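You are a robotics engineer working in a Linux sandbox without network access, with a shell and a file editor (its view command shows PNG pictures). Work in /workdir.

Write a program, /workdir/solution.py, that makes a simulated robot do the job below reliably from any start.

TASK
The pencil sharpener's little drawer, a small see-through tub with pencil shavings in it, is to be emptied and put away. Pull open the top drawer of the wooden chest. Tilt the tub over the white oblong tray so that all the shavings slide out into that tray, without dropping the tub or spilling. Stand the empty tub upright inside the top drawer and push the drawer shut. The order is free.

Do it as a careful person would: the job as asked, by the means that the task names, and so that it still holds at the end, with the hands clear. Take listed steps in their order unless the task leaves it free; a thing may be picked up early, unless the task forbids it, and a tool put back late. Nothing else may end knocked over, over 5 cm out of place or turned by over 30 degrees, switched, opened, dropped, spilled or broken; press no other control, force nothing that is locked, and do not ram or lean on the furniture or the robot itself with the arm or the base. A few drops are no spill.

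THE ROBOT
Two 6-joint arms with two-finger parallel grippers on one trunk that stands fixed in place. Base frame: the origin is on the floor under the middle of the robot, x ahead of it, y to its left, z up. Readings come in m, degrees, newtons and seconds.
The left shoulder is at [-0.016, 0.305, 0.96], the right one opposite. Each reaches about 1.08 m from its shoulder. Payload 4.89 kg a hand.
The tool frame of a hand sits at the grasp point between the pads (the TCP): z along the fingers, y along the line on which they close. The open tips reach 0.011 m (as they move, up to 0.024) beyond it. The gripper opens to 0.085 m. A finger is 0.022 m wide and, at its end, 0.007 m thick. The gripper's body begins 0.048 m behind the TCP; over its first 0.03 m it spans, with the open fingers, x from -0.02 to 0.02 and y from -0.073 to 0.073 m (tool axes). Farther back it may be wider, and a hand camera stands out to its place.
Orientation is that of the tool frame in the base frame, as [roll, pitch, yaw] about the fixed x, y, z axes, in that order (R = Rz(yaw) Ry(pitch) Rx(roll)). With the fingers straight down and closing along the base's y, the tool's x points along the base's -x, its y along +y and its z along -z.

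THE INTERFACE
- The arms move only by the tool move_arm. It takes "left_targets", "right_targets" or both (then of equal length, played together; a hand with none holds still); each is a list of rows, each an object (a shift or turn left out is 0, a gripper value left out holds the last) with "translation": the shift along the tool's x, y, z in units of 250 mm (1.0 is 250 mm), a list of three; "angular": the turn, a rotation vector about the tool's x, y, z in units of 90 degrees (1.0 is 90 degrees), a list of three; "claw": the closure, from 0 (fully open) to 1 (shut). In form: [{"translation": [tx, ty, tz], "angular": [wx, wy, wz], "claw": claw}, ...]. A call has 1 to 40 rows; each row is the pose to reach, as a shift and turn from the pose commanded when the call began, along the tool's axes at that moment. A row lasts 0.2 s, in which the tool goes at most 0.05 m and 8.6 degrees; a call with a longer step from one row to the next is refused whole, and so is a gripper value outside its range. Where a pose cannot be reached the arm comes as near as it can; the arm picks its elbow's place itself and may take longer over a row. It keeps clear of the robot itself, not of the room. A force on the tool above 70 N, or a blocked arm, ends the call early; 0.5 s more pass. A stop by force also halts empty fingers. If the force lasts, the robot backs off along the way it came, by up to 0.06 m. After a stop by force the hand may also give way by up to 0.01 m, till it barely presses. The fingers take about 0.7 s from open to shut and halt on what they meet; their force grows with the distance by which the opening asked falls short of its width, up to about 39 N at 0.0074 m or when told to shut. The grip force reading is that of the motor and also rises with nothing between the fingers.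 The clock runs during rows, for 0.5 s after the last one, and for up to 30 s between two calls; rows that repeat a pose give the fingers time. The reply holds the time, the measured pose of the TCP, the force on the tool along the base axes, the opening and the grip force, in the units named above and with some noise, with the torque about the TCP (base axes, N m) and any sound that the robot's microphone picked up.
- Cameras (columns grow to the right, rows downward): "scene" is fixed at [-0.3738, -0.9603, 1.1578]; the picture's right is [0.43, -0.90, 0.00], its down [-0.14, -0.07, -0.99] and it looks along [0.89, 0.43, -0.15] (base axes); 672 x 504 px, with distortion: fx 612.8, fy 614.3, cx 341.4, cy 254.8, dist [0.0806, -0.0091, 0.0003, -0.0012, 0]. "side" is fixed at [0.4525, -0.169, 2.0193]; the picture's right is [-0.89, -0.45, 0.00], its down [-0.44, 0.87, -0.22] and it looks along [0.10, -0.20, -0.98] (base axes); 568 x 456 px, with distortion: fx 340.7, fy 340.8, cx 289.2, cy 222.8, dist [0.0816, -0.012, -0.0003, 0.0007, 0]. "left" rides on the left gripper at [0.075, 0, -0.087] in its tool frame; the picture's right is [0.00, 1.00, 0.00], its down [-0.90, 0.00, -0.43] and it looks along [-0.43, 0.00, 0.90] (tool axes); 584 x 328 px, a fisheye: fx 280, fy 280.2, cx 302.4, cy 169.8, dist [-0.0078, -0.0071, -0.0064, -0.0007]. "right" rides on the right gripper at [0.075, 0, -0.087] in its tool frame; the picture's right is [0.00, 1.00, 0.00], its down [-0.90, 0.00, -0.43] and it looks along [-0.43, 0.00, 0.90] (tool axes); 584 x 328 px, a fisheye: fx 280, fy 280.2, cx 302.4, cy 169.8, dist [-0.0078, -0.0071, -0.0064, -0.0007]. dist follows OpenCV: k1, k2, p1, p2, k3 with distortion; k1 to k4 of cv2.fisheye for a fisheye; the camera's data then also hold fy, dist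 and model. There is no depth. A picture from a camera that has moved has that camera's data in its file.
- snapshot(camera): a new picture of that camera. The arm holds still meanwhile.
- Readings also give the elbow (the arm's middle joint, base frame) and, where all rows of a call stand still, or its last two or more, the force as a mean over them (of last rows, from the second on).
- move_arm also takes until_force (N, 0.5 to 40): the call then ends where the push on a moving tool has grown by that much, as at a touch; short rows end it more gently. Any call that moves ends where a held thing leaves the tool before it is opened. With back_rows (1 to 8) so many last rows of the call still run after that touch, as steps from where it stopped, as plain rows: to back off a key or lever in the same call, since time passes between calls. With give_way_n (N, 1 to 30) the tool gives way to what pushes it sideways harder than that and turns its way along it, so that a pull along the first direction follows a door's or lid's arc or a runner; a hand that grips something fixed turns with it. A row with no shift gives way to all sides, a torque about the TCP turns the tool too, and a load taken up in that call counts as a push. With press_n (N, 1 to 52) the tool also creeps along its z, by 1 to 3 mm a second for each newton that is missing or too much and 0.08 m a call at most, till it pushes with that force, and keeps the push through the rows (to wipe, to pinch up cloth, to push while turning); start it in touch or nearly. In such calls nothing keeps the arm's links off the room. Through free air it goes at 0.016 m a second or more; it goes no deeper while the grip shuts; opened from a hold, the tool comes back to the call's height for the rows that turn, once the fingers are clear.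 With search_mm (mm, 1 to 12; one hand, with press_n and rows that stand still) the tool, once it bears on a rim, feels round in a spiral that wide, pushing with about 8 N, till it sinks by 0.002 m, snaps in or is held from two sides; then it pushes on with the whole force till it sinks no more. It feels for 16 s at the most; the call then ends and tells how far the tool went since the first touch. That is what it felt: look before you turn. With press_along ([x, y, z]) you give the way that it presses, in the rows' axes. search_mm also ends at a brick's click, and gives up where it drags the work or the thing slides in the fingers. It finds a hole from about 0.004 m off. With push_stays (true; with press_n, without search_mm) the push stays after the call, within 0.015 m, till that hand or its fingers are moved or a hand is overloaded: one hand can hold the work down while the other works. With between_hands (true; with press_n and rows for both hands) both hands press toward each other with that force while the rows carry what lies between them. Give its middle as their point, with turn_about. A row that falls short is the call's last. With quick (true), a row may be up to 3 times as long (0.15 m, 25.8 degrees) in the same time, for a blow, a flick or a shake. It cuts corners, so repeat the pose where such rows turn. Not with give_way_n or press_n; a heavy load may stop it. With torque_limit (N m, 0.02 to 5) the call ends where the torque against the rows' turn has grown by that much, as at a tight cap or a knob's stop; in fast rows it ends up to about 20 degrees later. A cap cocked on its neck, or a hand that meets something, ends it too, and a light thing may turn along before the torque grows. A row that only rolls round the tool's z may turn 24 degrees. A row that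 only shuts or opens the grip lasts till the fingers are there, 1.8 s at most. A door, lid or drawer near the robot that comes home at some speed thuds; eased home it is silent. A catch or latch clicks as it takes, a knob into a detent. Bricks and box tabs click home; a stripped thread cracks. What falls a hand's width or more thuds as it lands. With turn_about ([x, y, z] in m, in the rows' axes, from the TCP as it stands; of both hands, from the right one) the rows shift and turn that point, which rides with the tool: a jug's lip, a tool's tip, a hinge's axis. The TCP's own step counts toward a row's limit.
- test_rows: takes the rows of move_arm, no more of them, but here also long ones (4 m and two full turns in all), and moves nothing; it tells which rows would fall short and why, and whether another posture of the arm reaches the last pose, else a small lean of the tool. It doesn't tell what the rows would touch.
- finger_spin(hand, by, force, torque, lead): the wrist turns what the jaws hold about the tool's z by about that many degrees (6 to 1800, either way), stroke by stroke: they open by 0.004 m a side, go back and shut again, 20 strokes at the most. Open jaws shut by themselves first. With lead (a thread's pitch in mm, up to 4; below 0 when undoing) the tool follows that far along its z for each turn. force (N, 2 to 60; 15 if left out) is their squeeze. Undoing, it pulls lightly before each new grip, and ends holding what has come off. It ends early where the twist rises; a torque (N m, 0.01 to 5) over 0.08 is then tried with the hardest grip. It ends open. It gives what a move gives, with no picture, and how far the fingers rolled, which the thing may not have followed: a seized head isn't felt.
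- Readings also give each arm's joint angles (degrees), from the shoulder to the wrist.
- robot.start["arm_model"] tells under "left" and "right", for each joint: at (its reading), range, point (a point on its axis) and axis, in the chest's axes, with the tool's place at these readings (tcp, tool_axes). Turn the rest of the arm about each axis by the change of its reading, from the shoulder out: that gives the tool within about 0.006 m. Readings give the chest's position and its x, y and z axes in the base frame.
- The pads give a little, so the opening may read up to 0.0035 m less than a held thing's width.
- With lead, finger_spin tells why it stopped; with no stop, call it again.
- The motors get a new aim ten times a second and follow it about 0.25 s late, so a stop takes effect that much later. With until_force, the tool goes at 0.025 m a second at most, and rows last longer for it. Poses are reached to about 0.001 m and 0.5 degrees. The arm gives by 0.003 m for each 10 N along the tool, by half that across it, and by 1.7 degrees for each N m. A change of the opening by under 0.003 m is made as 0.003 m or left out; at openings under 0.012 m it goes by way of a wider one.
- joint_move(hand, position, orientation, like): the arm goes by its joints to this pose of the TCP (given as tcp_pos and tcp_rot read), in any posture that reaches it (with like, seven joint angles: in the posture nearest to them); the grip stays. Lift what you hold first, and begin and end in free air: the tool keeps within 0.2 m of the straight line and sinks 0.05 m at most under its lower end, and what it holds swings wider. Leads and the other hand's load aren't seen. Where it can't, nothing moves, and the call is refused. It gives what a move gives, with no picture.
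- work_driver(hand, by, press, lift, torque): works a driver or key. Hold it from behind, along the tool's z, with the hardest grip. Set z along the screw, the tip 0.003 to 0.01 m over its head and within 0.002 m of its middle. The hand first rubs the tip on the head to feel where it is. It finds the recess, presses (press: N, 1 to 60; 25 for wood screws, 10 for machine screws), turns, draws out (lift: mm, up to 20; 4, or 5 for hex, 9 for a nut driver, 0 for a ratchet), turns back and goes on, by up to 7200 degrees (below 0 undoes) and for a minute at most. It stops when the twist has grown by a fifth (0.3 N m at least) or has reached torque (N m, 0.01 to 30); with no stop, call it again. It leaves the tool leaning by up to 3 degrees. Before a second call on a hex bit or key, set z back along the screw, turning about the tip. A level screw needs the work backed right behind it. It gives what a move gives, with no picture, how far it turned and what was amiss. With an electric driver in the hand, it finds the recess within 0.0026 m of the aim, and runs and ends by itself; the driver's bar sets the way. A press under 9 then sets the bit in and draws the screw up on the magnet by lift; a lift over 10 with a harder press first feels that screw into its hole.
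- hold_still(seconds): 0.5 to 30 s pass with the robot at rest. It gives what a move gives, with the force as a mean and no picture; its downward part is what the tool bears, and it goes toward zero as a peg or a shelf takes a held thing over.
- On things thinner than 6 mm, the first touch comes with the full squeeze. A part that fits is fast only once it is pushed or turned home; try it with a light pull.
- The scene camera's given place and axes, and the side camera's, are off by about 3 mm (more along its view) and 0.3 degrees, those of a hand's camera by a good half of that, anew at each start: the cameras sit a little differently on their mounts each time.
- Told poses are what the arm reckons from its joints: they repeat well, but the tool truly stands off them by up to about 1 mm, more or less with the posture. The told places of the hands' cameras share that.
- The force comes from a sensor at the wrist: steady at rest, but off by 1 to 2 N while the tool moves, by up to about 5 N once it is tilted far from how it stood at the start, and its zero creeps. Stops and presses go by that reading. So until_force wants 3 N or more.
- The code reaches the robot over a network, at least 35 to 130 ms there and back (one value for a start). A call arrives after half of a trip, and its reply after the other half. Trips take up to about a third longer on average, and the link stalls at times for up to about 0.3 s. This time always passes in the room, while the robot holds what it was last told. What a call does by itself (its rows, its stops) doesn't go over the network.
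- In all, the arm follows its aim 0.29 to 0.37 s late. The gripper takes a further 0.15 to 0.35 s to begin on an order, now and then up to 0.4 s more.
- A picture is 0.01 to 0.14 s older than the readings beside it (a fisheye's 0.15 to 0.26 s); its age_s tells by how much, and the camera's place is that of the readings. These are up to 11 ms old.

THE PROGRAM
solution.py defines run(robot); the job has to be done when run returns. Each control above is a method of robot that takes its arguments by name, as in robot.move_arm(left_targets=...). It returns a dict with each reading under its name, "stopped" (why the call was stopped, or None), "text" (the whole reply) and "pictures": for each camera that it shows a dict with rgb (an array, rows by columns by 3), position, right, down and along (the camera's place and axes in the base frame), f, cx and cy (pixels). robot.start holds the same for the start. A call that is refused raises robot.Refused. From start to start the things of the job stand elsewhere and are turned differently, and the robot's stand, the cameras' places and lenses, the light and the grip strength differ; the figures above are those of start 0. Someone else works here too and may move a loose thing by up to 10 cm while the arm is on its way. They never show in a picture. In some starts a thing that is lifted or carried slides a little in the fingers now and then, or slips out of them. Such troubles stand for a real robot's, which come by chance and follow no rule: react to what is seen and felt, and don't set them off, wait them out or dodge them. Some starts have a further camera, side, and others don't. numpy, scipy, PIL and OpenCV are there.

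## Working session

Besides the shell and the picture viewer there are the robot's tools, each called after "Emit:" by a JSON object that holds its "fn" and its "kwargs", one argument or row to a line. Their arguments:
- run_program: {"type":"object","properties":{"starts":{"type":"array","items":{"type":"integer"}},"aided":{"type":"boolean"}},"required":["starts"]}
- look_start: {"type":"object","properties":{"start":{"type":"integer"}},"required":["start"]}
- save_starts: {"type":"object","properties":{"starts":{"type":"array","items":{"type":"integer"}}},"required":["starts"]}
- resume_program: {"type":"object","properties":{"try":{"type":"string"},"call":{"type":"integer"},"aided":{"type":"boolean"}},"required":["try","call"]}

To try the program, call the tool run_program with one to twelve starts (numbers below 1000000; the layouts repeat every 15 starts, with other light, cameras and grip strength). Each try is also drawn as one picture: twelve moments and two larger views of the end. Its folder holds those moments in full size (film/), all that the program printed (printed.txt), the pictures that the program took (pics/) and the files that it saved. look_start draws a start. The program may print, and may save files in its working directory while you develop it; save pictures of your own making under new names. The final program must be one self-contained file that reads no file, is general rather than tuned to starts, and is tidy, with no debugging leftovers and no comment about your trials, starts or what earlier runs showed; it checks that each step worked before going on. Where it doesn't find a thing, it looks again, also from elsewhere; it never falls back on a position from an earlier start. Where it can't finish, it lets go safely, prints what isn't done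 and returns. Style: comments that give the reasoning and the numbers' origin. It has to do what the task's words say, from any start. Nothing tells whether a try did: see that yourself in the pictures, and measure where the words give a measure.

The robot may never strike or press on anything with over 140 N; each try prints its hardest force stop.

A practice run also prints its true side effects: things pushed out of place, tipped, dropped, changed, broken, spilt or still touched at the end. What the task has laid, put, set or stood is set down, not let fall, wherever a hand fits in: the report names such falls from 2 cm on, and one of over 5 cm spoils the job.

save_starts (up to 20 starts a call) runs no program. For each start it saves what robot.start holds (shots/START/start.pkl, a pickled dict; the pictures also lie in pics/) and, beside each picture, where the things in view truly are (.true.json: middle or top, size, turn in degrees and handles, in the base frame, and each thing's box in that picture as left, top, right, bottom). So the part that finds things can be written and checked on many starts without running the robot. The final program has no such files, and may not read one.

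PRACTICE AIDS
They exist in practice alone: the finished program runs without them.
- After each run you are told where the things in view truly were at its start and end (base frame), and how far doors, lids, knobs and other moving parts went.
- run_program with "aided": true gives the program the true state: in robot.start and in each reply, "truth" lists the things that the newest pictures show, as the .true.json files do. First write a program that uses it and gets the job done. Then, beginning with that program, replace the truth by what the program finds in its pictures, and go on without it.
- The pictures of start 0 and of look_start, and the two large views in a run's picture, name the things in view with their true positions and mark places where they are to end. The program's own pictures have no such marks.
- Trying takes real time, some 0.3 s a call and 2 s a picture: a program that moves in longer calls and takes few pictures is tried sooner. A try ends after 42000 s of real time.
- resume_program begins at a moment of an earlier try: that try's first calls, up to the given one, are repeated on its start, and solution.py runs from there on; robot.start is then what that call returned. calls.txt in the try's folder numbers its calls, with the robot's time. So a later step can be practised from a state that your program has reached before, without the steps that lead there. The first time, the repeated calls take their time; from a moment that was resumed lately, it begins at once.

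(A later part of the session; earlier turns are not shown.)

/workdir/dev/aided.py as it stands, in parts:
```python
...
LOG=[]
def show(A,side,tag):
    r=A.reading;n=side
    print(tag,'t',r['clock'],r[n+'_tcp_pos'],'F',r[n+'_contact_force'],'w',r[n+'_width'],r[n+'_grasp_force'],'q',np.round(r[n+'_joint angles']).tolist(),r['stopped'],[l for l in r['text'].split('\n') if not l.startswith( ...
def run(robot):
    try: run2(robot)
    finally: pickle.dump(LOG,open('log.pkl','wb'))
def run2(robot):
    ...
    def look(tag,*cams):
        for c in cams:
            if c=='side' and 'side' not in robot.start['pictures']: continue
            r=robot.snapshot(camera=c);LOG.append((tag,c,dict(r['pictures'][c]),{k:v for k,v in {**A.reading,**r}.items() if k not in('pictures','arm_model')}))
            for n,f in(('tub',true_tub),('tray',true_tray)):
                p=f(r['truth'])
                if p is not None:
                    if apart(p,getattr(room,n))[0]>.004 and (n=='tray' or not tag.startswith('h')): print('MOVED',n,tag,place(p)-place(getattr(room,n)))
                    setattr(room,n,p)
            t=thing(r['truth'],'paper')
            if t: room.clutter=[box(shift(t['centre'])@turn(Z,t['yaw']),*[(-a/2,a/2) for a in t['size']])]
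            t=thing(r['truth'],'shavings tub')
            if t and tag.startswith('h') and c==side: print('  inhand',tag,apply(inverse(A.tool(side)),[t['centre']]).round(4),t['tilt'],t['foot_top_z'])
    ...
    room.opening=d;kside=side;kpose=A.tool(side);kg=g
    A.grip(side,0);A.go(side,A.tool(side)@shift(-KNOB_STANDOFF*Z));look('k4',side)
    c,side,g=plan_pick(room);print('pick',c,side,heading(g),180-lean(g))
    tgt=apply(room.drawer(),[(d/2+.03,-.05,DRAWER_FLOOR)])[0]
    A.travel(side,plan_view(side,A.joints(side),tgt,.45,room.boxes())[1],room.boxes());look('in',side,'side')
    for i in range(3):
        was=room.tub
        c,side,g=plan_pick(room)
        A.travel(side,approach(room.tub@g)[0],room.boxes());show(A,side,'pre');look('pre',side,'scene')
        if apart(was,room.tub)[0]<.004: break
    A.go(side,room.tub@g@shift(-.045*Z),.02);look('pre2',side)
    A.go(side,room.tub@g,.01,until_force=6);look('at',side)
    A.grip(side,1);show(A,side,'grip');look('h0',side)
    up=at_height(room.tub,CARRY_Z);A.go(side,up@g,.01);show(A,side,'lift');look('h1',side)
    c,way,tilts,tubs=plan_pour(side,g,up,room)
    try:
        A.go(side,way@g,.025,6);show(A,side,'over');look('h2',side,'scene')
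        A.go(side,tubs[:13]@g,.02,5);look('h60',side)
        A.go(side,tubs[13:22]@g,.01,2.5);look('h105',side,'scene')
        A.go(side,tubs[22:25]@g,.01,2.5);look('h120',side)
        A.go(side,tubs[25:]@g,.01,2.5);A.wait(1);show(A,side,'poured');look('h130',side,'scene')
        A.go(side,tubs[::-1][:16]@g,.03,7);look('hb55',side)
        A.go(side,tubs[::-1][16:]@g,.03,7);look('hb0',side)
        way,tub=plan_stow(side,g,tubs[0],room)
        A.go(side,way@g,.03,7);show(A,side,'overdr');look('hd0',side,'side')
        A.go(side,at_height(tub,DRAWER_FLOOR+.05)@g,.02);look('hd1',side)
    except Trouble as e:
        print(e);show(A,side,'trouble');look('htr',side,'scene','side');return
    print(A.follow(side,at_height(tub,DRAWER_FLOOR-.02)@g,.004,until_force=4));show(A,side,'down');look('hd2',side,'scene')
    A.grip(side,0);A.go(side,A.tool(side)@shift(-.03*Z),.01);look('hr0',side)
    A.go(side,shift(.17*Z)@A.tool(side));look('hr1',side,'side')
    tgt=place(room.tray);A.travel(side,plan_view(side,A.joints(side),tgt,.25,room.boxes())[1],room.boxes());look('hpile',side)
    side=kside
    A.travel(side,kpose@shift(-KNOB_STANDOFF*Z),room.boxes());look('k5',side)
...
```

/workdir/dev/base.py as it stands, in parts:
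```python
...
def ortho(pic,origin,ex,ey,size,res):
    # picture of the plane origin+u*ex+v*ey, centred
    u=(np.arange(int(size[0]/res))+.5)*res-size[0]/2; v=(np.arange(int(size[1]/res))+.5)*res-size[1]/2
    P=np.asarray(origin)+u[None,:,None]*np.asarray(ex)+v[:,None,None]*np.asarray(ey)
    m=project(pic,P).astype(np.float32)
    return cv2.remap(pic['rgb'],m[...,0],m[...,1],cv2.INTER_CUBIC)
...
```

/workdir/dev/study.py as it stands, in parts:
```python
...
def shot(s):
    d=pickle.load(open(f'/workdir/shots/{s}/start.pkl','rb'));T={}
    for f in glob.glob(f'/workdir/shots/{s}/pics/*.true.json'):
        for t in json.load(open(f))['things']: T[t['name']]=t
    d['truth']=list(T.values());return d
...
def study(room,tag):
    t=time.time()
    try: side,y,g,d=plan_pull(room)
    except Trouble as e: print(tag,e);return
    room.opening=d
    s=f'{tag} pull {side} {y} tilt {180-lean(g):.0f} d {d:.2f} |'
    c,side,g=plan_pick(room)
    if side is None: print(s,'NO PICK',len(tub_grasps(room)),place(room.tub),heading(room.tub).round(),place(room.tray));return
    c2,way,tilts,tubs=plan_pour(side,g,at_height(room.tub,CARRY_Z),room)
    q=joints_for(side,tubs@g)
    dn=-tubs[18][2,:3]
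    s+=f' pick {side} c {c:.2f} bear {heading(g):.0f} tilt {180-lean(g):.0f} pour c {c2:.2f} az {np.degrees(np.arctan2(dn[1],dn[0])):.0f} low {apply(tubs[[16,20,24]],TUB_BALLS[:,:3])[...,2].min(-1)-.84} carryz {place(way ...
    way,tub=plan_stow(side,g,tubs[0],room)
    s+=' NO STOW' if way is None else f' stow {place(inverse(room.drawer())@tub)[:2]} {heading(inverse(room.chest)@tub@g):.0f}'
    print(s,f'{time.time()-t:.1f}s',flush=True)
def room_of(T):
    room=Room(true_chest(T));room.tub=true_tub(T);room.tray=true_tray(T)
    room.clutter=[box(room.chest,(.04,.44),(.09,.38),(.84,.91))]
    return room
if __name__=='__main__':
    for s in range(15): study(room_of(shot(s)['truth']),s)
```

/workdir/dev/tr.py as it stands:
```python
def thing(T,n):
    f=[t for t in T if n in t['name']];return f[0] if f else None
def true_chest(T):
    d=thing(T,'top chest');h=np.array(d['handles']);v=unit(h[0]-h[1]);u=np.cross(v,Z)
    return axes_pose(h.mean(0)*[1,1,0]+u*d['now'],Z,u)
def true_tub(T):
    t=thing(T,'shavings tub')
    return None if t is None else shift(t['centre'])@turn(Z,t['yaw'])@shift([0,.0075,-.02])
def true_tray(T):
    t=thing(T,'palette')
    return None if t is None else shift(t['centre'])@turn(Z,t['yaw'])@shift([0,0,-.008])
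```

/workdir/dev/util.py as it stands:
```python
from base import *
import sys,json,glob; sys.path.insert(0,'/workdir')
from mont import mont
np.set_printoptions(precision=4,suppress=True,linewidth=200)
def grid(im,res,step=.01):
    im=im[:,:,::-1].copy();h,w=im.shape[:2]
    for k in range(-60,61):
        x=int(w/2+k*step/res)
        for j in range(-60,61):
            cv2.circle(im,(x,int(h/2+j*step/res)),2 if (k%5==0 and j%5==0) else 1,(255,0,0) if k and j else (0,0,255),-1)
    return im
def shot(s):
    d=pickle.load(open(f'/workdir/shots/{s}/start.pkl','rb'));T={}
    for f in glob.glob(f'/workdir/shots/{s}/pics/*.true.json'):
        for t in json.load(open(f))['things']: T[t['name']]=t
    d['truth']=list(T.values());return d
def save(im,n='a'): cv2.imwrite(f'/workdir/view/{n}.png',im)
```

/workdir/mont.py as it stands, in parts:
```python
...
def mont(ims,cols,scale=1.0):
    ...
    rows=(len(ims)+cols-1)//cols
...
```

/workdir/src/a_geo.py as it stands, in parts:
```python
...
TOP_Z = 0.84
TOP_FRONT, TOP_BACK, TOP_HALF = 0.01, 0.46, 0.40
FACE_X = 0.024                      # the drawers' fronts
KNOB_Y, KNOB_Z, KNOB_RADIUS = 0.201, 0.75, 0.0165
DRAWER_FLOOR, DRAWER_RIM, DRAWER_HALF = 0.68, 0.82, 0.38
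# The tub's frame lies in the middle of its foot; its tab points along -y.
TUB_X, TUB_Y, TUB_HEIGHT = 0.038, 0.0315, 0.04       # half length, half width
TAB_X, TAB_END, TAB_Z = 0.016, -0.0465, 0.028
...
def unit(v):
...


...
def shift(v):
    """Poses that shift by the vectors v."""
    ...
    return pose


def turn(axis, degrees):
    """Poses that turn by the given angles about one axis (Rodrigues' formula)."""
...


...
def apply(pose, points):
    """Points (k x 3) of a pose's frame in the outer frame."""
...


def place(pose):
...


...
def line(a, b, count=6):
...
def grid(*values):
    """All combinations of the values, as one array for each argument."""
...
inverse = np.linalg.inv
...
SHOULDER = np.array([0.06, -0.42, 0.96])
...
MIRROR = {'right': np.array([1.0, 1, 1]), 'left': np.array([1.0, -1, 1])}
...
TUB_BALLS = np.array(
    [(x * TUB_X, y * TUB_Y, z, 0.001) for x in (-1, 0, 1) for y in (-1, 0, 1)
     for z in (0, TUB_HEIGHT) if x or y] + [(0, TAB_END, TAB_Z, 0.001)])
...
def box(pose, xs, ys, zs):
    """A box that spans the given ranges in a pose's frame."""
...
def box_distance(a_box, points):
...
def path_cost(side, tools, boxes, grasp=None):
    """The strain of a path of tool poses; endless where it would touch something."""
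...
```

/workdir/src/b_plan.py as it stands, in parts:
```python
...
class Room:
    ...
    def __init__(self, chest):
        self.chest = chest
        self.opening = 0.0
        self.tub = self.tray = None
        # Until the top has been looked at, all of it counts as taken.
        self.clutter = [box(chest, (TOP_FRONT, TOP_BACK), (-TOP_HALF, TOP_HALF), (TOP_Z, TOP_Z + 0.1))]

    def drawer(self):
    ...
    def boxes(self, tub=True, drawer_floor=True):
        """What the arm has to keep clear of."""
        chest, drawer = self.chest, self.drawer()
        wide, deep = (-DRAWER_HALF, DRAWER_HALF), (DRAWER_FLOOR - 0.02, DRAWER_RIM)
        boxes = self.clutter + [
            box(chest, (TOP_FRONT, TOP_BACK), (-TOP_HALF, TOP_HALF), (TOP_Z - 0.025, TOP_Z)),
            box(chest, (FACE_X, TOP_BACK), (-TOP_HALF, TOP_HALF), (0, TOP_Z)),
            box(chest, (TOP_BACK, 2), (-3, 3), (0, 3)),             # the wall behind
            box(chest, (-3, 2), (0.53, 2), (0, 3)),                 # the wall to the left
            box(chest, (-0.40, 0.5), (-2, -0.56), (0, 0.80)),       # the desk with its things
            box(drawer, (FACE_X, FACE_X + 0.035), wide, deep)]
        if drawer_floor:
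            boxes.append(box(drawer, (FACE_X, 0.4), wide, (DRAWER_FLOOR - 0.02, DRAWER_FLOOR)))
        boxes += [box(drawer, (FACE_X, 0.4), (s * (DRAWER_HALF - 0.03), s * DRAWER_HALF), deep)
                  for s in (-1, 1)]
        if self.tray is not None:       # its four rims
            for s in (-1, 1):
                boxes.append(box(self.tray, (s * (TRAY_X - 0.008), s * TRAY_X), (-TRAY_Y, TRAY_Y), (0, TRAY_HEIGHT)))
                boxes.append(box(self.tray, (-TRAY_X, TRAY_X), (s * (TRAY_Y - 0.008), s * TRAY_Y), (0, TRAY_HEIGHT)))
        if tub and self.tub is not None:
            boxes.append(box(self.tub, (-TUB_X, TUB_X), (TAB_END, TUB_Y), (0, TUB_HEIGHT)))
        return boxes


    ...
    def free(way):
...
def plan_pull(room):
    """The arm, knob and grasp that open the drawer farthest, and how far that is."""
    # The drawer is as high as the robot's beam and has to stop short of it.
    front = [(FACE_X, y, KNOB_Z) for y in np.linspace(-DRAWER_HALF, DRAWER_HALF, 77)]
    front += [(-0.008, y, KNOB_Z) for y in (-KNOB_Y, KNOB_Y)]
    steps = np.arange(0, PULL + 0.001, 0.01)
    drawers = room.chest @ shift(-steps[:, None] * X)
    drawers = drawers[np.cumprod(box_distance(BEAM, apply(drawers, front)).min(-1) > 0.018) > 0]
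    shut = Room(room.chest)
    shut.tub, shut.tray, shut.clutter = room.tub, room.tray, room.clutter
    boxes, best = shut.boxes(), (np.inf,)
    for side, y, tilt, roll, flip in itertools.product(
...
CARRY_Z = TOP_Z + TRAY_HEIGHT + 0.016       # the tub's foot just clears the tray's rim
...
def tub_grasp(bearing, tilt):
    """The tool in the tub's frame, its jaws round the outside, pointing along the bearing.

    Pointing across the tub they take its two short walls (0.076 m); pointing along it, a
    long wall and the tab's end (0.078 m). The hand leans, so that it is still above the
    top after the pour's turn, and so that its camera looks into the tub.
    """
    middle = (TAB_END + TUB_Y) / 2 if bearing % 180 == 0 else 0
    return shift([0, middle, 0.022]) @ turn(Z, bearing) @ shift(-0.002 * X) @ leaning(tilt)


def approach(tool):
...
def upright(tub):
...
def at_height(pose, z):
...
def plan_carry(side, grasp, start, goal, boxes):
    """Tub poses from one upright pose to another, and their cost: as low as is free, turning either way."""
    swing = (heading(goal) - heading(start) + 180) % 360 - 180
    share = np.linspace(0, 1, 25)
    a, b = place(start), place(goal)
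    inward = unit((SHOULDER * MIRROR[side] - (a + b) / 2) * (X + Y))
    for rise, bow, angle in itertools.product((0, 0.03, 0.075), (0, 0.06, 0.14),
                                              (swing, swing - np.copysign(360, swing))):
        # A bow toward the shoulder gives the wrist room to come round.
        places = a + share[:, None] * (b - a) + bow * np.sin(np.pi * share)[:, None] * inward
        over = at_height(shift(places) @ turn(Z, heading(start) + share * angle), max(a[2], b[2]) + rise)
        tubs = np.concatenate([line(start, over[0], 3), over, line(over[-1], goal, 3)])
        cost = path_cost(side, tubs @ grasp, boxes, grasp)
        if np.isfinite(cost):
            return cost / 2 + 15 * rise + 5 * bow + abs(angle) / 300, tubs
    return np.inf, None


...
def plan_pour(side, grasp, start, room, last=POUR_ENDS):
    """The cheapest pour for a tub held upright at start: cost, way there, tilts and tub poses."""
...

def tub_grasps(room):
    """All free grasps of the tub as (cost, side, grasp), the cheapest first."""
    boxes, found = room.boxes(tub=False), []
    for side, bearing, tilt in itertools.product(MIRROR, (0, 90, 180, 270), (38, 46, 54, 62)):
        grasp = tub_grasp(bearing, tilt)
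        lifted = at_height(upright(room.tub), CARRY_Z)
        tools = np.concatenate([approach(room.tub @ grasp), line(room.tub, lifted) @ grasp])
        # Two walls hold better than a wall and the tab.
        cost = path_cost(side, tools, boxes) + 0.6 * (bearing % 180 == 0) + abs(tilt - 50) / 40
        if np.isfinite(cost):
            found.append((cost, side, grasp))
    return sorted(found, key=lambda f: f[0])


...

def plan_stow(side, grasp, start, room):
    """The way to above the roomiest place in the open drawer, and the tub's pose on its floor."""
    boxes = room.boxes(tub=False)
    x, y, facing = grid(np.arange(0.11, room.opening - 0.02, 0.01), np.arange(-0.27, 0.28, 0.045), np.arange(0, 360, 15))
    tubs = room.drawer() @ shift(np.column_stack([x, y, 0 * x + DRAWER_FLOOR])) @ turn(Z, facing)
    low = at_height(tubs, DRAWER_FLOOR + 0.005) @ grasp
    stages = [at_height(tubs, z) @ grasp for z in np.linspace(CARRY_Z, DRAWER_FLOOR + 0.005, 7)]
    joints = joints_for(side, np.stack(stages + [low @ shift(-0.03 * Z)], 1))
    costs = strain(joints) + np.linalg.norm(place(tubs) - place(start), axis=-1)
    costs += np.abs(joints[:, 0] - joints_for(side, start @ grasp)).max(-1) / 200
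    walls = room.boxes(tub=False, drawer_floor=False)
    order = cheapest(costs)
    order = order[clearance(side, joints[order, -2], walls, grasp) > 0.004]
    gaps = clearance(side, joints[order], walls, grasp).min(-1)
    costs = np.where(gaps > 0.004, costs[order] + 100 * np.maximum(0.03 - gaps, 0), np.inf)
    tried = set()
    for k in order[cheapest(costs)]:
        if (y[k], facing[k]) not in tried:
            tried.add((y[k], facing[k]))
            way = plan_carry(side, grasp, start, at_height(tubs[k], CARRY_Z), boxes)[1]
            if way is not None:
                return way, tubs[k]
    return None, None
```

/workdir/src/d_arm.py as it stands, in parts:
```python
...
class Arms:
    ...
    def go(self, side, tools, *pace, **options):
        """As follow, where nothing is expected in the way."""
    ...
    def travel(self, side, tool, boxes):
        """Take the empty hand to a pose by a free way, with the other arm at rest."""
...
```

View /workdir/view/b.png

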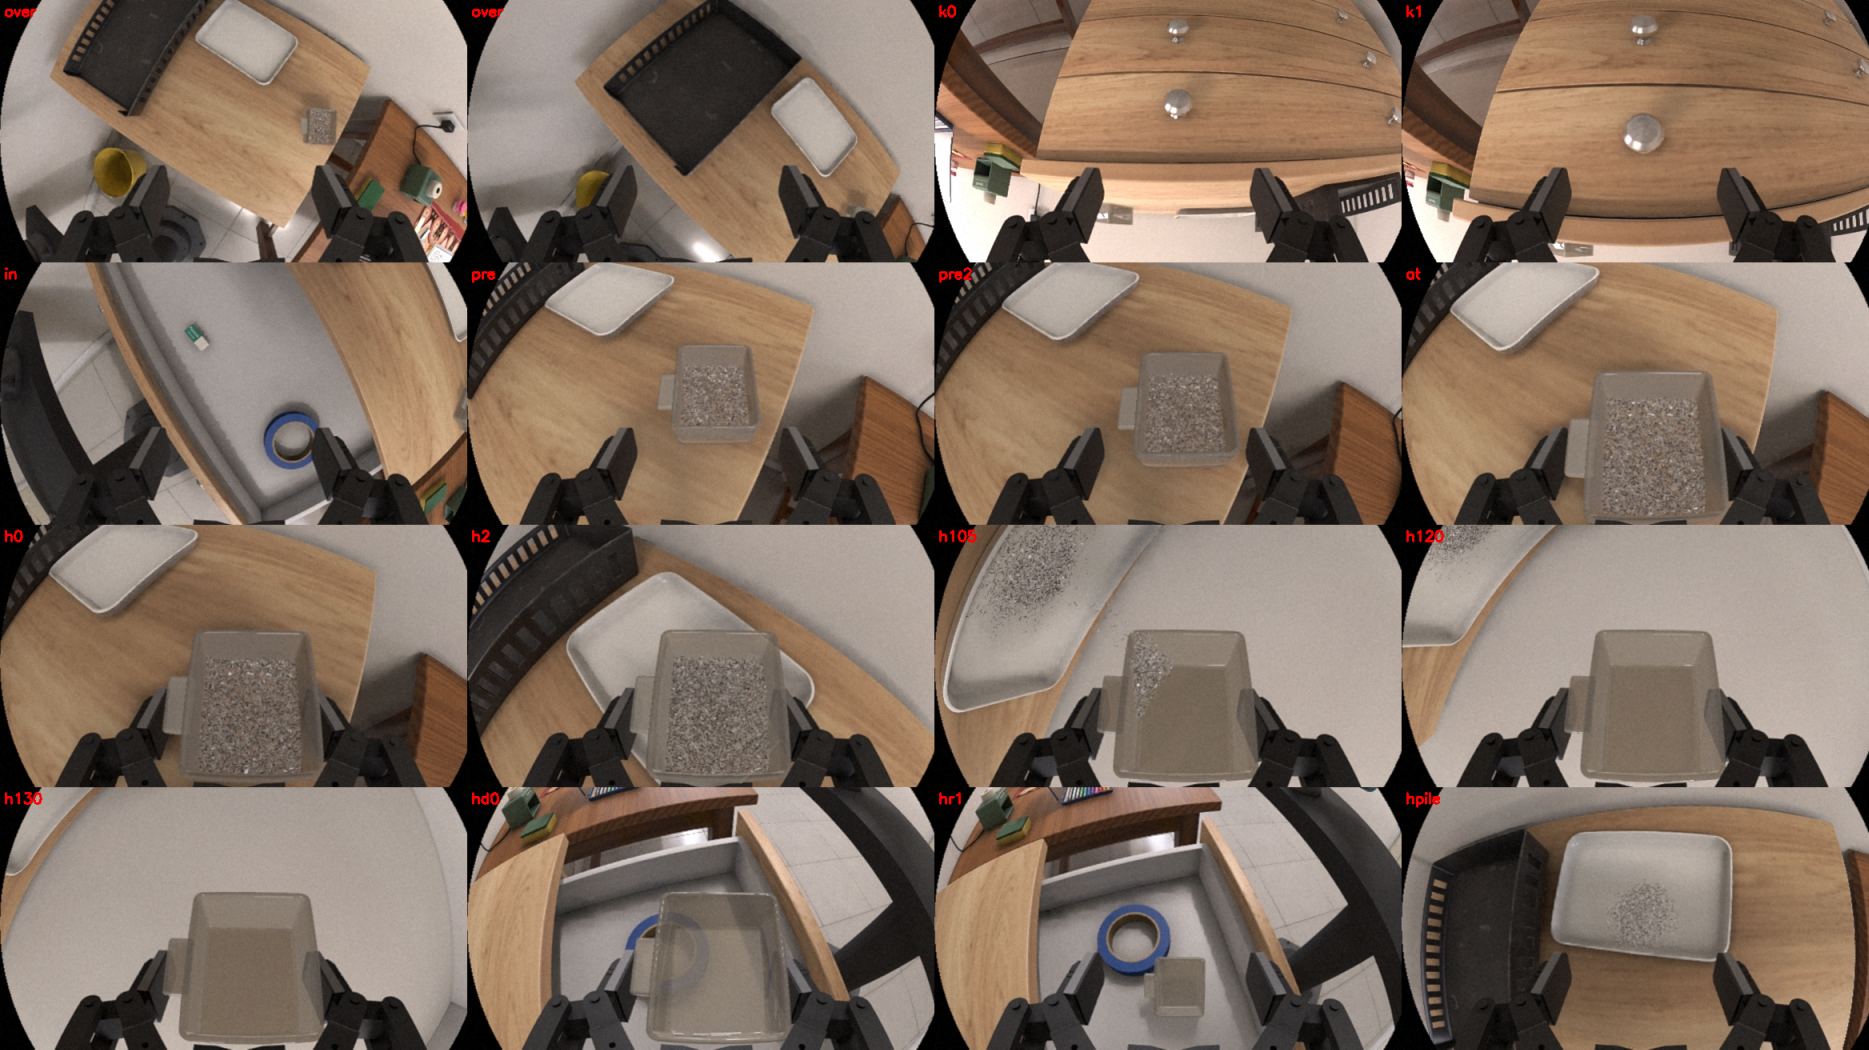

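View /workdir/view/a.png

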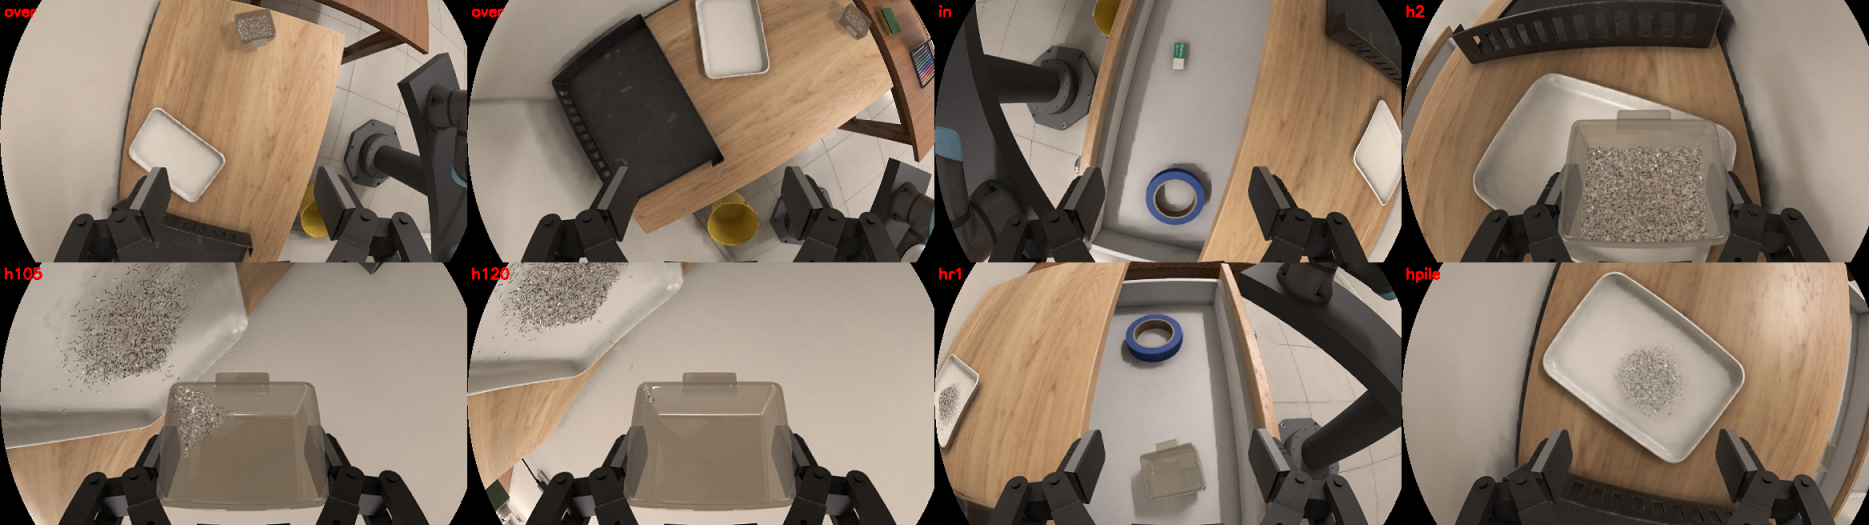

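```bash
cd /workdir/dev && cat > meas4.py <<'E'
from util import *
L=pickle.load(open('../runs/004_start4/log.pkl','rb'))
P={(t,c):p for t,c,p,r in L}
ims=[]
for z in (.717,.80,.82):
  for k in (('in','right'),('hr1','right'),('in','side')):
    ims.append(grid(ortho(P[k],[.401+.1,.15-.3,z],[0,-1,0],[-1,0,0],(.3,.24),.0005),.0005))
save(mont(ims,3,.9))
E
python3 meas4.py; cd ../src; python3 - <<'E'
s=open('a_geo.py').read()
s=s.replace("= 0.68, 0.82, 0.38","= 0.717, 0.82, 0.38").replace("-172.0","-173.5").replace(" 172.0"," 173.5")
open('a_geo.py','w').write(s)
s=open('b_plan.py').read()
s=s.replace("""        self.tub = self.tray = None
""","""        self.tub = self.tray = None
        self.contents = []              # boxes round what lies in the open drawer
""").replace("boxes = self.clutter + [","boxes = self.clutter + self.contents + [")
s=s.replace('''"""Tub poses from one upright pose to another, and their cost: as low as is free, turning either way."""''','''"""Tub poses from a nearly upright pose to an upright one, and their cost: as low as is free."""''')
s=s.replace("""    inward = unit(""","""    righting = line(inverse(upright(start)) @ start, np.eye(4), len(share))
    inward = unit(""")
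s=s.replace("""max(a[2], b[2]) + rise)
""","""max(a[2], b[2]) + rise) @ righting
""")
a=s.index("def tub_grasps");b=s.index("def plan_stow")
s=s[:a]+'''def lifted(tub):
    """A held tub's pose once its lowest point is at the carrying height."""
    return shift((CARRY_Z - apply(tub, TUB_BALLS[:, :3])[:, 2].min()) * Z) @ tub


def plan_take(side, grasp, room):
    """Cost and tool pose for taking the tub with a grasp.

    With the camera on top and the fingers pointing straight away from the shoulder, the last
    joint would be in the gap of its range. Then the hand comes rolled by a few degrees, which
    costs 3 mm of the opening at most, and the jaws turn the tub as they shut.
    """
    for roll in (0, -2, 2, -3.5, 3.5, -5, 5, -6, 6, -7, 7, -8, 8):
        tool = room.tub @ grasp @ turn(Z, roll)
        tools = np.concatenate([approach(tool), line(tool, lifted(tool @ inverse(grasp)) @ grasp)])
        cost = path_cost(side, tools, room.boxes(tub=False))
        if np.isfinite(cost):
            return cost + 0.3 * abs(roll), tool
    return np.inf, None


def tub_grasps(room):
    """All free grasps of the tub as (cost, side, grasp, tool), the cheapest first."""
    found = []
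    for side, bearing, tilt in itertools.product(MIRROR, (0, 90, 180, 270), (38, 46, 54, 62)):
        grasp = tub_grasp(bearing, tilt)
        cost, tool = plan_take(side, grasp, room)
        if tool is not None:    # two walls hold better than a wall and the tab
            found.append((cost + 1.0 * (bearing % 180 == 0) + abs(tilt - 54) / 40, side, grasp, tool))
    return sorted(found, key=lambda f: f[0])


def plan_pick(room):
    """The arm and grasp that take the tub and pour it at the least cost."""
    best = (np.inf, None, None)
    for cost, side, grasp, tool in tub_grasps(room):
        if cost + 1.9 < best[0]:        # hardly a pour costs less than that
            cost += plan_pour(side, grasp, lifted(tool @ inverse(grasp)), room)[0]
            best = min(best, (cost, side, grasp), key=lambda b: b[0])
    return best


'''+s[b:]
open('b_plan.py','w').write(s)
s=open('../dev/study.py').read()
s=s.replace("plan_pour(side,g,at_height(room.tub,CARRY_Z),room)","plan_pour(side,g,lifted(plan_take(side,g,room)[1]@inverse(g)),room)")
s=s.replace("""    for s in range(15): study(room_of(shot(s)['truth']),s)""","""    if len(sys.argv)==1:
        for s in range(15): study(room_of(shot(s)['truth']),s)
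    else:
        for s in range(int(sys.argv[1]),int(sys.argv[2])): study(random_room(s),s)""")
s=s.replace("if __name__","""def random_room(s):
    r=np.random.default_rng(s);room=room_of(shot(int(r.integers(15)))['truth'])
    while 1:
        room.tub=room.chest@shift([r.uniform(.05,.41),r.uniform(-.355,.0),.84])@turn(Z,r.uniform(0,360))
        room.tray=room.chest@shift([r.uniform(.1,.37),r.uniform(-.31,-.02),.84])@turn(Z,r.uniform(0,360))
        if box_distance(box(room.tray,(-.1,.1),(-.07,.07),(0,.1)),place(room.tub)[None])[0]>.062 and np.linalg.norm((place(room.tub)-SHOULDER)[:2])<1.05 and np.linalg.norm((place(room.tray)-SHOULDER)[:2])<1.10: return room
if __name__""")
open('../dev/study.py','w').write(s)
E
cd ../dev; export OMP_NUM_THREADS=1; (python3 study.py > s0.txt; python3 study.py 0 45 > s1.txt) & python3 study.py 45 110 > s2.txt; wait; cut -d'|' -f2 s0.txt; grep -h "NO\|neither" s1.txt s2.txt; cat s1.txt s2.txt | wc -l
```

```text
 pick right c 1.85 bear -90 tilt 54 pour c 1.85 az -45 low [0.035 0.036 0.073] carryz 0.033 j3 69 stow [ 0.14 -0.  ] -105 2.8s
 pick right c 1.77 bear -90 tilt 54 pour c 1.77 az -135 low [0.035 0.036 0.068] carryz 0.033 j3 42 stow [ 0.24 -0.18] -60 2.8s
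 pick right c 2.81 bear 0 tilt 54 pour c 1.81 az 60 low [0.035 0.037 0.056] carryz 0.033 j3 38 stow [ 0.17 -0.18] -105 1.8s
 pick right c 4.98 bear -90 tilt 46 pour c 2.55 az -65 low [0.035 0.036 0.063] carryz 0.034 j3 62 stow [ 0.18  -0.135] 105 4.8s
 pick right c 5.29 bear 180 tilt 54 pour c 4.29 az -120 low [0.042 0.058 0.12 ] carryz 0.033 j3 18 stow [ 0.17 -0.18] -105 2.0s
 pick left c 1.97 bear 90 tilt 54 pour c 1.97 az 45 low [0.035 0.036 0.073] carryz 0.033 j3 37 stow [ 0.18  -0.135] -105 2.1s
 pick right c 2.13 bear 90 tilt 62 pour c 1.93 az 45 low [0.035 0.036 0.038] carryz 0.033 j3 43 NO STOW 3.2s
 pick right c 3.88 bear 0 tilt 54 pour c 2.26 az 45 low [0.035 0.036 0.067] carryz 0.033 j3 33 stow [ 0.17 -0.09] 105 2.9s
 pick right c 1.86 bear -90 tilt 54 pour c 1.86 az -45 low [0.035 0.036 0.071] carryz 0.033 j3 28 stow [ 0.18  -0.225] -105 1.7s
 pick right c 1.80 bear 90 tilt 54 pour c 1.80 az 135 low [0.035 0.036 0.073] carryz 0.033 j3 67 stow [ 0.14 -0.  ] -105 1.5s
 pick right c 4.51 bear 0 tilt 54 pour c 2.55 az 45 low [0.035 0.036 0.068] carryz 0.033 j3 35 stow [ 0.17 -0.18] -105 2.9s
 pick right c 2.02 bear -90 tilt 54 pour c 2.02 az -45 low [0.035 0.036 0.052] carryz 0.033 j3 31 stow [ 0.18 -0.09] 105 1.7s
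 pick right c 1.87 bear -90 tilt 54 pour c 1.87 az -135 low [0.035 0.036 0.052] carryz 0.033 j3 43 stow [ 0.22  -0.045] -45 2.8s
 pick right c 2.10 bear -90 tilt 54 pour c 2.10 az -45 low [0.035 0.036 0.073] carryz 0.033 j3 28 stow [ 0.18 -0.09] 105 5.6s
 pick right c 1.98 bear -90 tilt 54 pour c 1.98 az -45 low [0.035 0.036 0.073] carryz 0.033 j3 65 NO STOW 1.9s
16 pull left -0.201 tilt 40 d 0.30 | pick left c 3.28 bear -90 tilt 62 pour c 3.08 az -30 low [0.035 0.039 0.089] carryz 0.033 j3 19 NO STOW 4.8s
29 pull right 0.201 tilt 54 d 0.22 | pick right c 2.25 bear -90 tilt 54 pour c 1.84 az -115 low [0.035 0.036 0.048] carryz 0.033 j3 40 NO STOW 2.0s
38 pull left -0.201 tilt 40 d 0.30 | pick right c 3.80 bear 90 tilt 62 pour c 3.46 az 30 low [0.035 0.039 0.088] carryz 0.033 j3 25 NO STOW 3.0s
39 pull right 0.201 tilt 54 d 0.22 | pick right c 1.91 bear -90 tilt 54 pour c 1.91 az -115 low [0.035 0.036 0.048] carryz 0.033 j3 46 NO STOW 1.8s
50 pull left -0.201 tilt 50 d 0.30 | pick right c 2.93 bear 90 tilt 62 pour c 2.73 az 30 low [0.035 0.039 0.088] carryz 0.033 j3 28 NO STOW 2.5s
51 pull left -0.201 tilt 40 d 0.30 | pick right c 2.76 bear -90 tilt 62 pour c 2.42 az -150 low [0.035 0.039 0.089] carryz 0.033 j3 33 NO STOW 2.7s
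52 pull right 0.201 tilt 54 d 0.22 | pick right c 1.69 bear 90 tilt 54 pour c 1.69 az 115 low [0.035 0.036 0.048] carryz 0.033 j3 58 NO STOW 1.2s
55 pull right 0.201 tilt 54 d 0.22 | pick right c 1.98 bear -90 tilt 54 pour c 1.97 az -115 low [0.035 0.036 0.048] carryz 0.033 j3 43 NO STOW 2.5s
58 pull right -0.201 tilt 40 d 0.30 | pick right c 3.44 bear 90 tilt 62 pour c 2.99 az 30 low [0.035 0.039 0.089] carryz 0.033 j3 24 NO STOW 10.9s
66 pull right 0.201 tilt 54 d 0.22 | pick right c 1.92 bear 90 tilt 54 pour c 1.86 az 90 low [0.035 0.036 0.053] carryz 0.033 j3 85 NO STOW 3.9s
71 pull right 0.201 tilt 54 d 0.22 | pick right c 2.20 bear 90 tilt 46 pour c 2.00 az 115 low [0.035 0.036 0.063] carryz 0.033 j3 41 NO STOW 2.0s
72 pull right 0.201 tilt 54 d 0.22 | pick right c 1.80 bear 90 tilt 54 pour c 1.80 az 115 low [0.035 0.036 0.048] carryz 0.033 j3 63 NO STOW 1.8s
78 pull left -0.201 tilt 40 d 0.30 | pick right c 3.95 bear 90 tilt 62 pour c 3.75 az 30 low [0.035 0.039 0.089] carryz 0.033 j3 16 NO STOW 2.9s
86 pull right 0.201 tilt 54 d 0.22 | pick right c 1.97 bear -90 tilt 54 pour c 1.97 az -45 low [0.035 0.036 0.074] carryz 0.033 j3 79 NO STOW 1.7s
93 pull right 0.201 tilt 54 d 0.22 | pick right c 1.73 bear 90 tilt 54 pour c 1.73 az 45 low [0.035 0.036 0.052] carryz 0.033 j3 52 NO STOW 1.6s
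96 pull right -0.201 tilt 40 d 0.30 | pick left c 3.30 bear 180 tilt 62 pour c 2.08 az -135 low [0.035 0.036 0.05 ] carryz 0.033 j3 34 NO STOW 4.2s
98 pull left -0.201 tilt 40 d 0.30 | pick left c 2.73 bear -90 tilt 62 pour c 2.53 az -45 low [0.035 0.036 0.038] carryz 0.033 j3 29 NO STOW 8.3s
99 pull right 0.201 tilt 54 d 0.22 | pick right c 1.81 bear -90 tilt 54 pour c 1.81 az -65 low [0.035 0.036 0.048] carryz 0.033 j3 51 NO STOW 1.1s
109 pull left -0.201 tilt 40 d 0.30 | pick right c 7.44 bear 90 tilt 62 pour c 5.24 az 30 low [0.035 0.039 0.089] carryz 0.034 j3 23 NO STOW 2.6s
110
```

View /workdir/view/a.png

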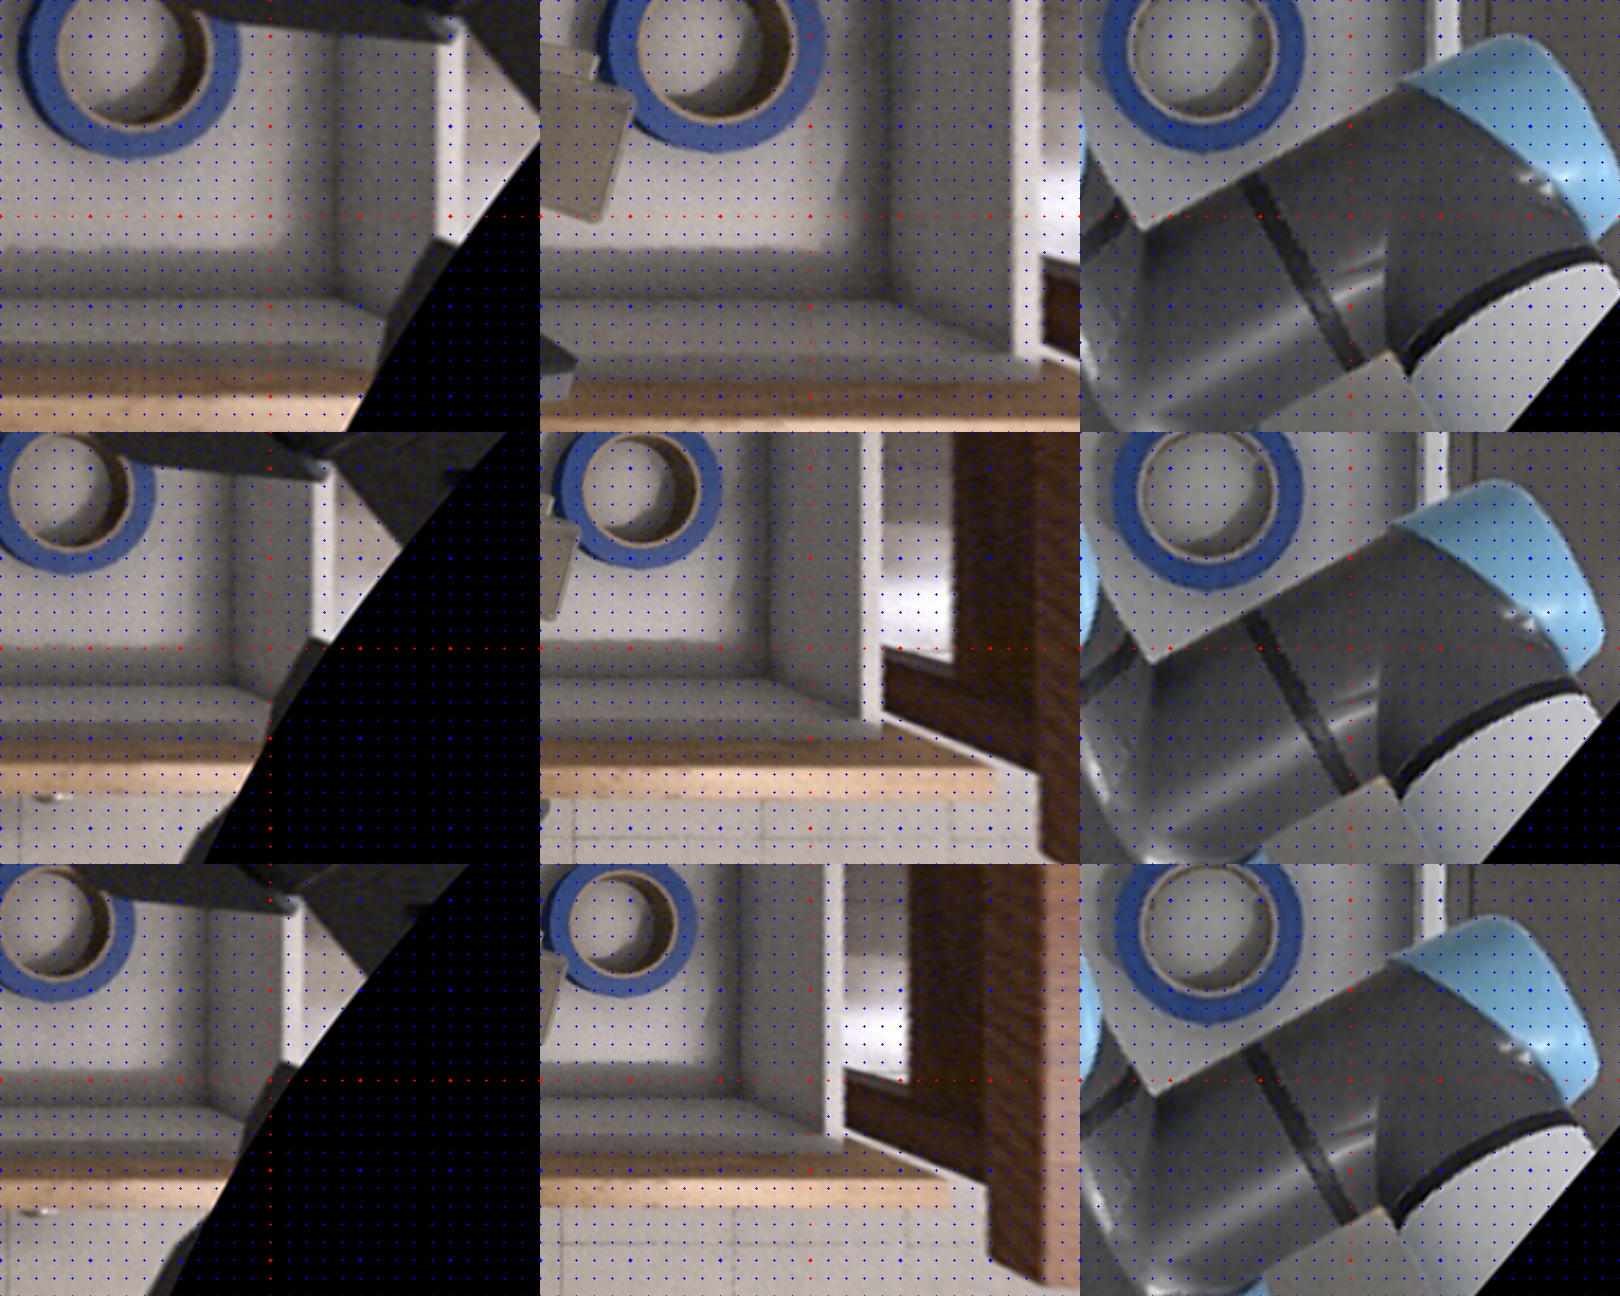

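```bash
cd /workdir/src; python3 - <<'E'
s=open('a_geo.py').read()
s=s.replace("DRAWER_FLOOR, DRAWER_RIM, DRAWER_HALF = 0.717, 0.82, 0.38","""FRONT_THICK, FRONT_HALF, FRONT_TOP = 0.017, 0.39, 0.807
DRAWER_FLOOR, DRAWER_RIM = 0.717, 0.785
INSIDE_X, INSIDE_HALF = 0.054, 0.343    # the floor begins behind an inner wall""")
open('a_geo.py','w').write(s)
s=open('b_plan.py').read()
a=s.index("        wide, deep =");b=s.index("        if self.tray is not None:")
s=s[:a]+'''        wide, under = (-FRONT_HALF, FRONT_HALF), DRAWER_FLOOR - 0.05
        boxes = self.clutter + self.contents + [
            box(chest, (TOP_FRONT, TOP_BACK), (-TOP_HALF, TOP_HALF), (TOP_Z - 0.025, TOP_Z)),
            box(chest, (FACE_X, TOP_BACK), (-TOP_HALF, TOP_HALF), (0, TOP_Z)),
            box(chest, (TOP_BACK, 2), (-3, 3), (0, 3)),             # the wall behind
            box(chest, (-3, 2), (0.53, 2), (0, 3)),                 # the wall to the left
            box(chest, (-0.40, 0.5), (-2, -0.56), (0, 0.80)),       # the desk with its things
            box(drawer, (FACE_X, FACE_X + FRONT_THICK), wide, (under, FRONT_TOP)),
            box(drawer, (FACE_X, INSIDE_X), wide, (under, DRAWER_RIM))]
        boxes += [box(drawer, (FACE_X, 0.4), (s * INSIDE_HALF, s * FRONT_HALF), (under, DRAWER_RIM))
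                  for s in (-1, 1)]
        if drawer_floor:
            boxes.append(box(drawer, (FACE_X, 0.4), wide, (under, DRAWER_FLOOR)))
'''+s[b:]
s=s.replace("np.linspace(-DRAWER_HALF, DRAWER_HALF, 77)","np.linspace(-FRONT_HALF, FRONT_HALF, 79)")
s=s.replace("""            cost += plan_pour(side, grasp, lifted(tool @ inverse(grasp)), room)[0]
            best = min(best, (cost, side, grasp), key=lambda b: b[0])
""","""            pouring, _, _, tubs = plan_pour(side, grasp, lifted(tool @ inverse(grasp)), room)
            if cost + pouring < best[0] and plan_stow(side, grasp, tubs[0], room)[0] is not None:
                best = cost + pouring, side, grasp
""")
s=s.replace("np.arange(0.11, room.opening - 0.02, 0.01), np.arange(-0.27, 0.28, 0.045)","np.arange(0.115, room.opening - 0.02, 0.01), np.arange(-0.27, 0.28, 0.03)")
open('b_plan.py','w').write(s)
s=open('../dev/study.py').read()
s=s.replace("    room.opening=d\n","    room.opening=d;room.contents=[box(room.drawer(),(.13,.25),(-.28,-.16),(.717,.747)),box(room.drawer(),(.11,.15),(.01,.07),(.717,.747))]\n")
open('../dev/study.py','w').write(s)
E
cd ../dev; export OMP_NUM_THREADS=1; (python3 study.py > s0.txt; python3 study.py 0 45 > s1.txt) & python3 study.py 45 110 > s2.txt; wait; cut -d'|' -f2 s0.txt | sed 's/low.*j3/j3/'; grep -h "NO\|neither" s1.txt s2.txt; cat s1.txt s2.txt | wc -l
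```

```text
 pick right c 1.85 bear -90 tilt 54 pour c 1.85 az -45 j3 69 stow [0.165 0.15 ] -75 4.4s
 pick right c 1.78 bear -90 tilt 54 pour c 1.78 az -150 j3 35 stow [0.215 0.15 ] -30 3.0s
 pick right c 2.81 bear 0 tilt 54 pour c 1.81 az 60 j3 38 stow [0.155 0.21 ] 105 2.5s
 pick right c 4.73 bear -90 tilt 46 pour c 2.30 az -45 j3 54 stow [0.175 0.18 ] 105 4.7s
 pick right c 5.29 bear 180 tilt 54 pour c 4.29 az -120 j3 18 stow [0.165 0.21 ] 105 4.5s
 pick left c 1.97 bear 90 tilt 54 pour c 1.97 az 45 j3 37 stow [ 0.185 -0.09 ] -105 3.6s
 pick right c 2.13 bear 90 tilt 62 pour c 1.93 az 45 j3 43 stow [0.255 0.06 ] -45 4.9s
 pick right c 3.88 bear 0 tilt 54 pour c 2.26 az 45 j3 33 stow [0.145 0.24 ] 105 5.9s
 pick right c 1.86 bear -90 tilt 54 pour c 1.86 az -45 j3 28 stow [0.155 0.24 ] 105 2.4s
 pick right c 1.80 bear 90 tilt 54 pour c 1.80 az 135 j3 67 stow [0.165 0.15 ] -75 2.3s
 pick right c 4.51 bear 0 tilt 54 pour c 2.55 az 45 j3 35 stow [0.155 0.21 ] 105 4.7s
 pick right c 2.02 bear -90 tilt 54 pour c 2.02 az -45 j3 31 stow [0.175 0.18 ] 105 2.5s
 pick right c 1.87 bear -90 tilt 54 pour c 1.87 az -135 j3 43 stow [ 0.245 -0.09 ] -45 3.5s
 pick right c 2.10 bear -90 tilt 54 pour c 2.10 az -45 j3 28 stow [0.155 0.21 ] 105 7.3s
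 pick right c 1.98 bear -90 tilt 54 pour c 1.98 az -45 j3 65 stow [0.145 0.15 ] -90 2.6s
110
```

```bash
cd /workdir; python3 - <<'E'
s=open('dev/aided.py').read()
s=s.replace("""            t=thing(r['truth'],'paper')
            if t: room.clutter=[box(shift(t['centre'])@turn(Z,t['yaw']),*[(-a/2,a/2) for a in t['size']])]
""","""            tb=lambda t,m=0: box(shift(t['centre'])@turn(Z,t['yaw']),*[(-a/2-m,a/2+m) for a in t['size']])
            t=thing(r['truth'],'paper')
            if t: room.clutter=[tb(t)];room.pap=1
            elif tag=='over' and not hasattr(room,'pap'): room.clutter=[box(room.chest,(.05,.44),(.14,.4),(.84,.91))]
            if tag=='in':
                room.contents=[tb(t,.005) for t in r['truth'] if abs(t.get('foot_top_z',[0])[0]-.717)<.004]
                print('contents',[(t['name'],apply(inverse(room.drawer()),[t['centre']]).round(3)) for t in r['truth'] if abs(t.get('foot_top_z',[0])[0]-.717)<.004])
""")
s=s.replace("""        A.travel(side,approach(room.tub@g)[0]""","""        tool=plan_take(side,g,room)[1]
        A.travel(side,approach(tool)[0]""")
s=s.replace("room.tub@g@shift(-.045*Z)","tool@shift(-.045*Z)").replace("A.go(side,room.tub@g,.01,until_force=6)","A.go(side,tool,.01,until_force=6)").replace("up=at_height(room.tub,CARRY_Z)","up=lifted(tool@inverse(g))")
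s=s.replace("DRAWER_FLOOR+.05","DRAWER_FLOOR+.015").replace("""r['stopped'],[l for l in r['text'].split('\\n') if not l.startswith(('left','right','chest','clock'))])""","""[l[:150] for l in r['text'].split('\\n') if not l.startswith(('left','right','chest','clock'))])""")
s=s.replace("    finally: pickle.dump(LOG,open('log.pkl','wb'))","    finally: pickle.dump(LOG,open('log.pkl','wb'));open('out.txt','w').write('\\n'.join(OUT))")
s=s.replace("LOG=[]","LOG=[];OUT=[]\ndef print(*a): OUT.append(' '.join(map(str,a)))")
s=s.replace("A.go(side,tubs[13:22]@g,.01,2.5);look('h105',side,'scene')","A.go(side,tubs[13:22]@g,.01,2.5);look('h105',side)")
open('dev/aided.py','w').write(s)
s=open('src/b_plan.py').read()
s=s.replace("""    middle = (TAB_END + TUB_Y) / 2 if bearing % 180 == 0 else 0
    return shift([0, middle, 0.022]) @""","""    middle = (0, (TAB_END + TUB_Y) / 2, TAB_Z - 0.001) if bearing % 180 == 0 else (0, 0, 0.022)
    return shift(middle) @""")
open('src/b_plan.py','w').write(s)
E
cat src/a_geo.py src/b_plan.py src/d_arm.py dev/tr.py dev/aided.py > solution.py
```

```text
(no output)
```

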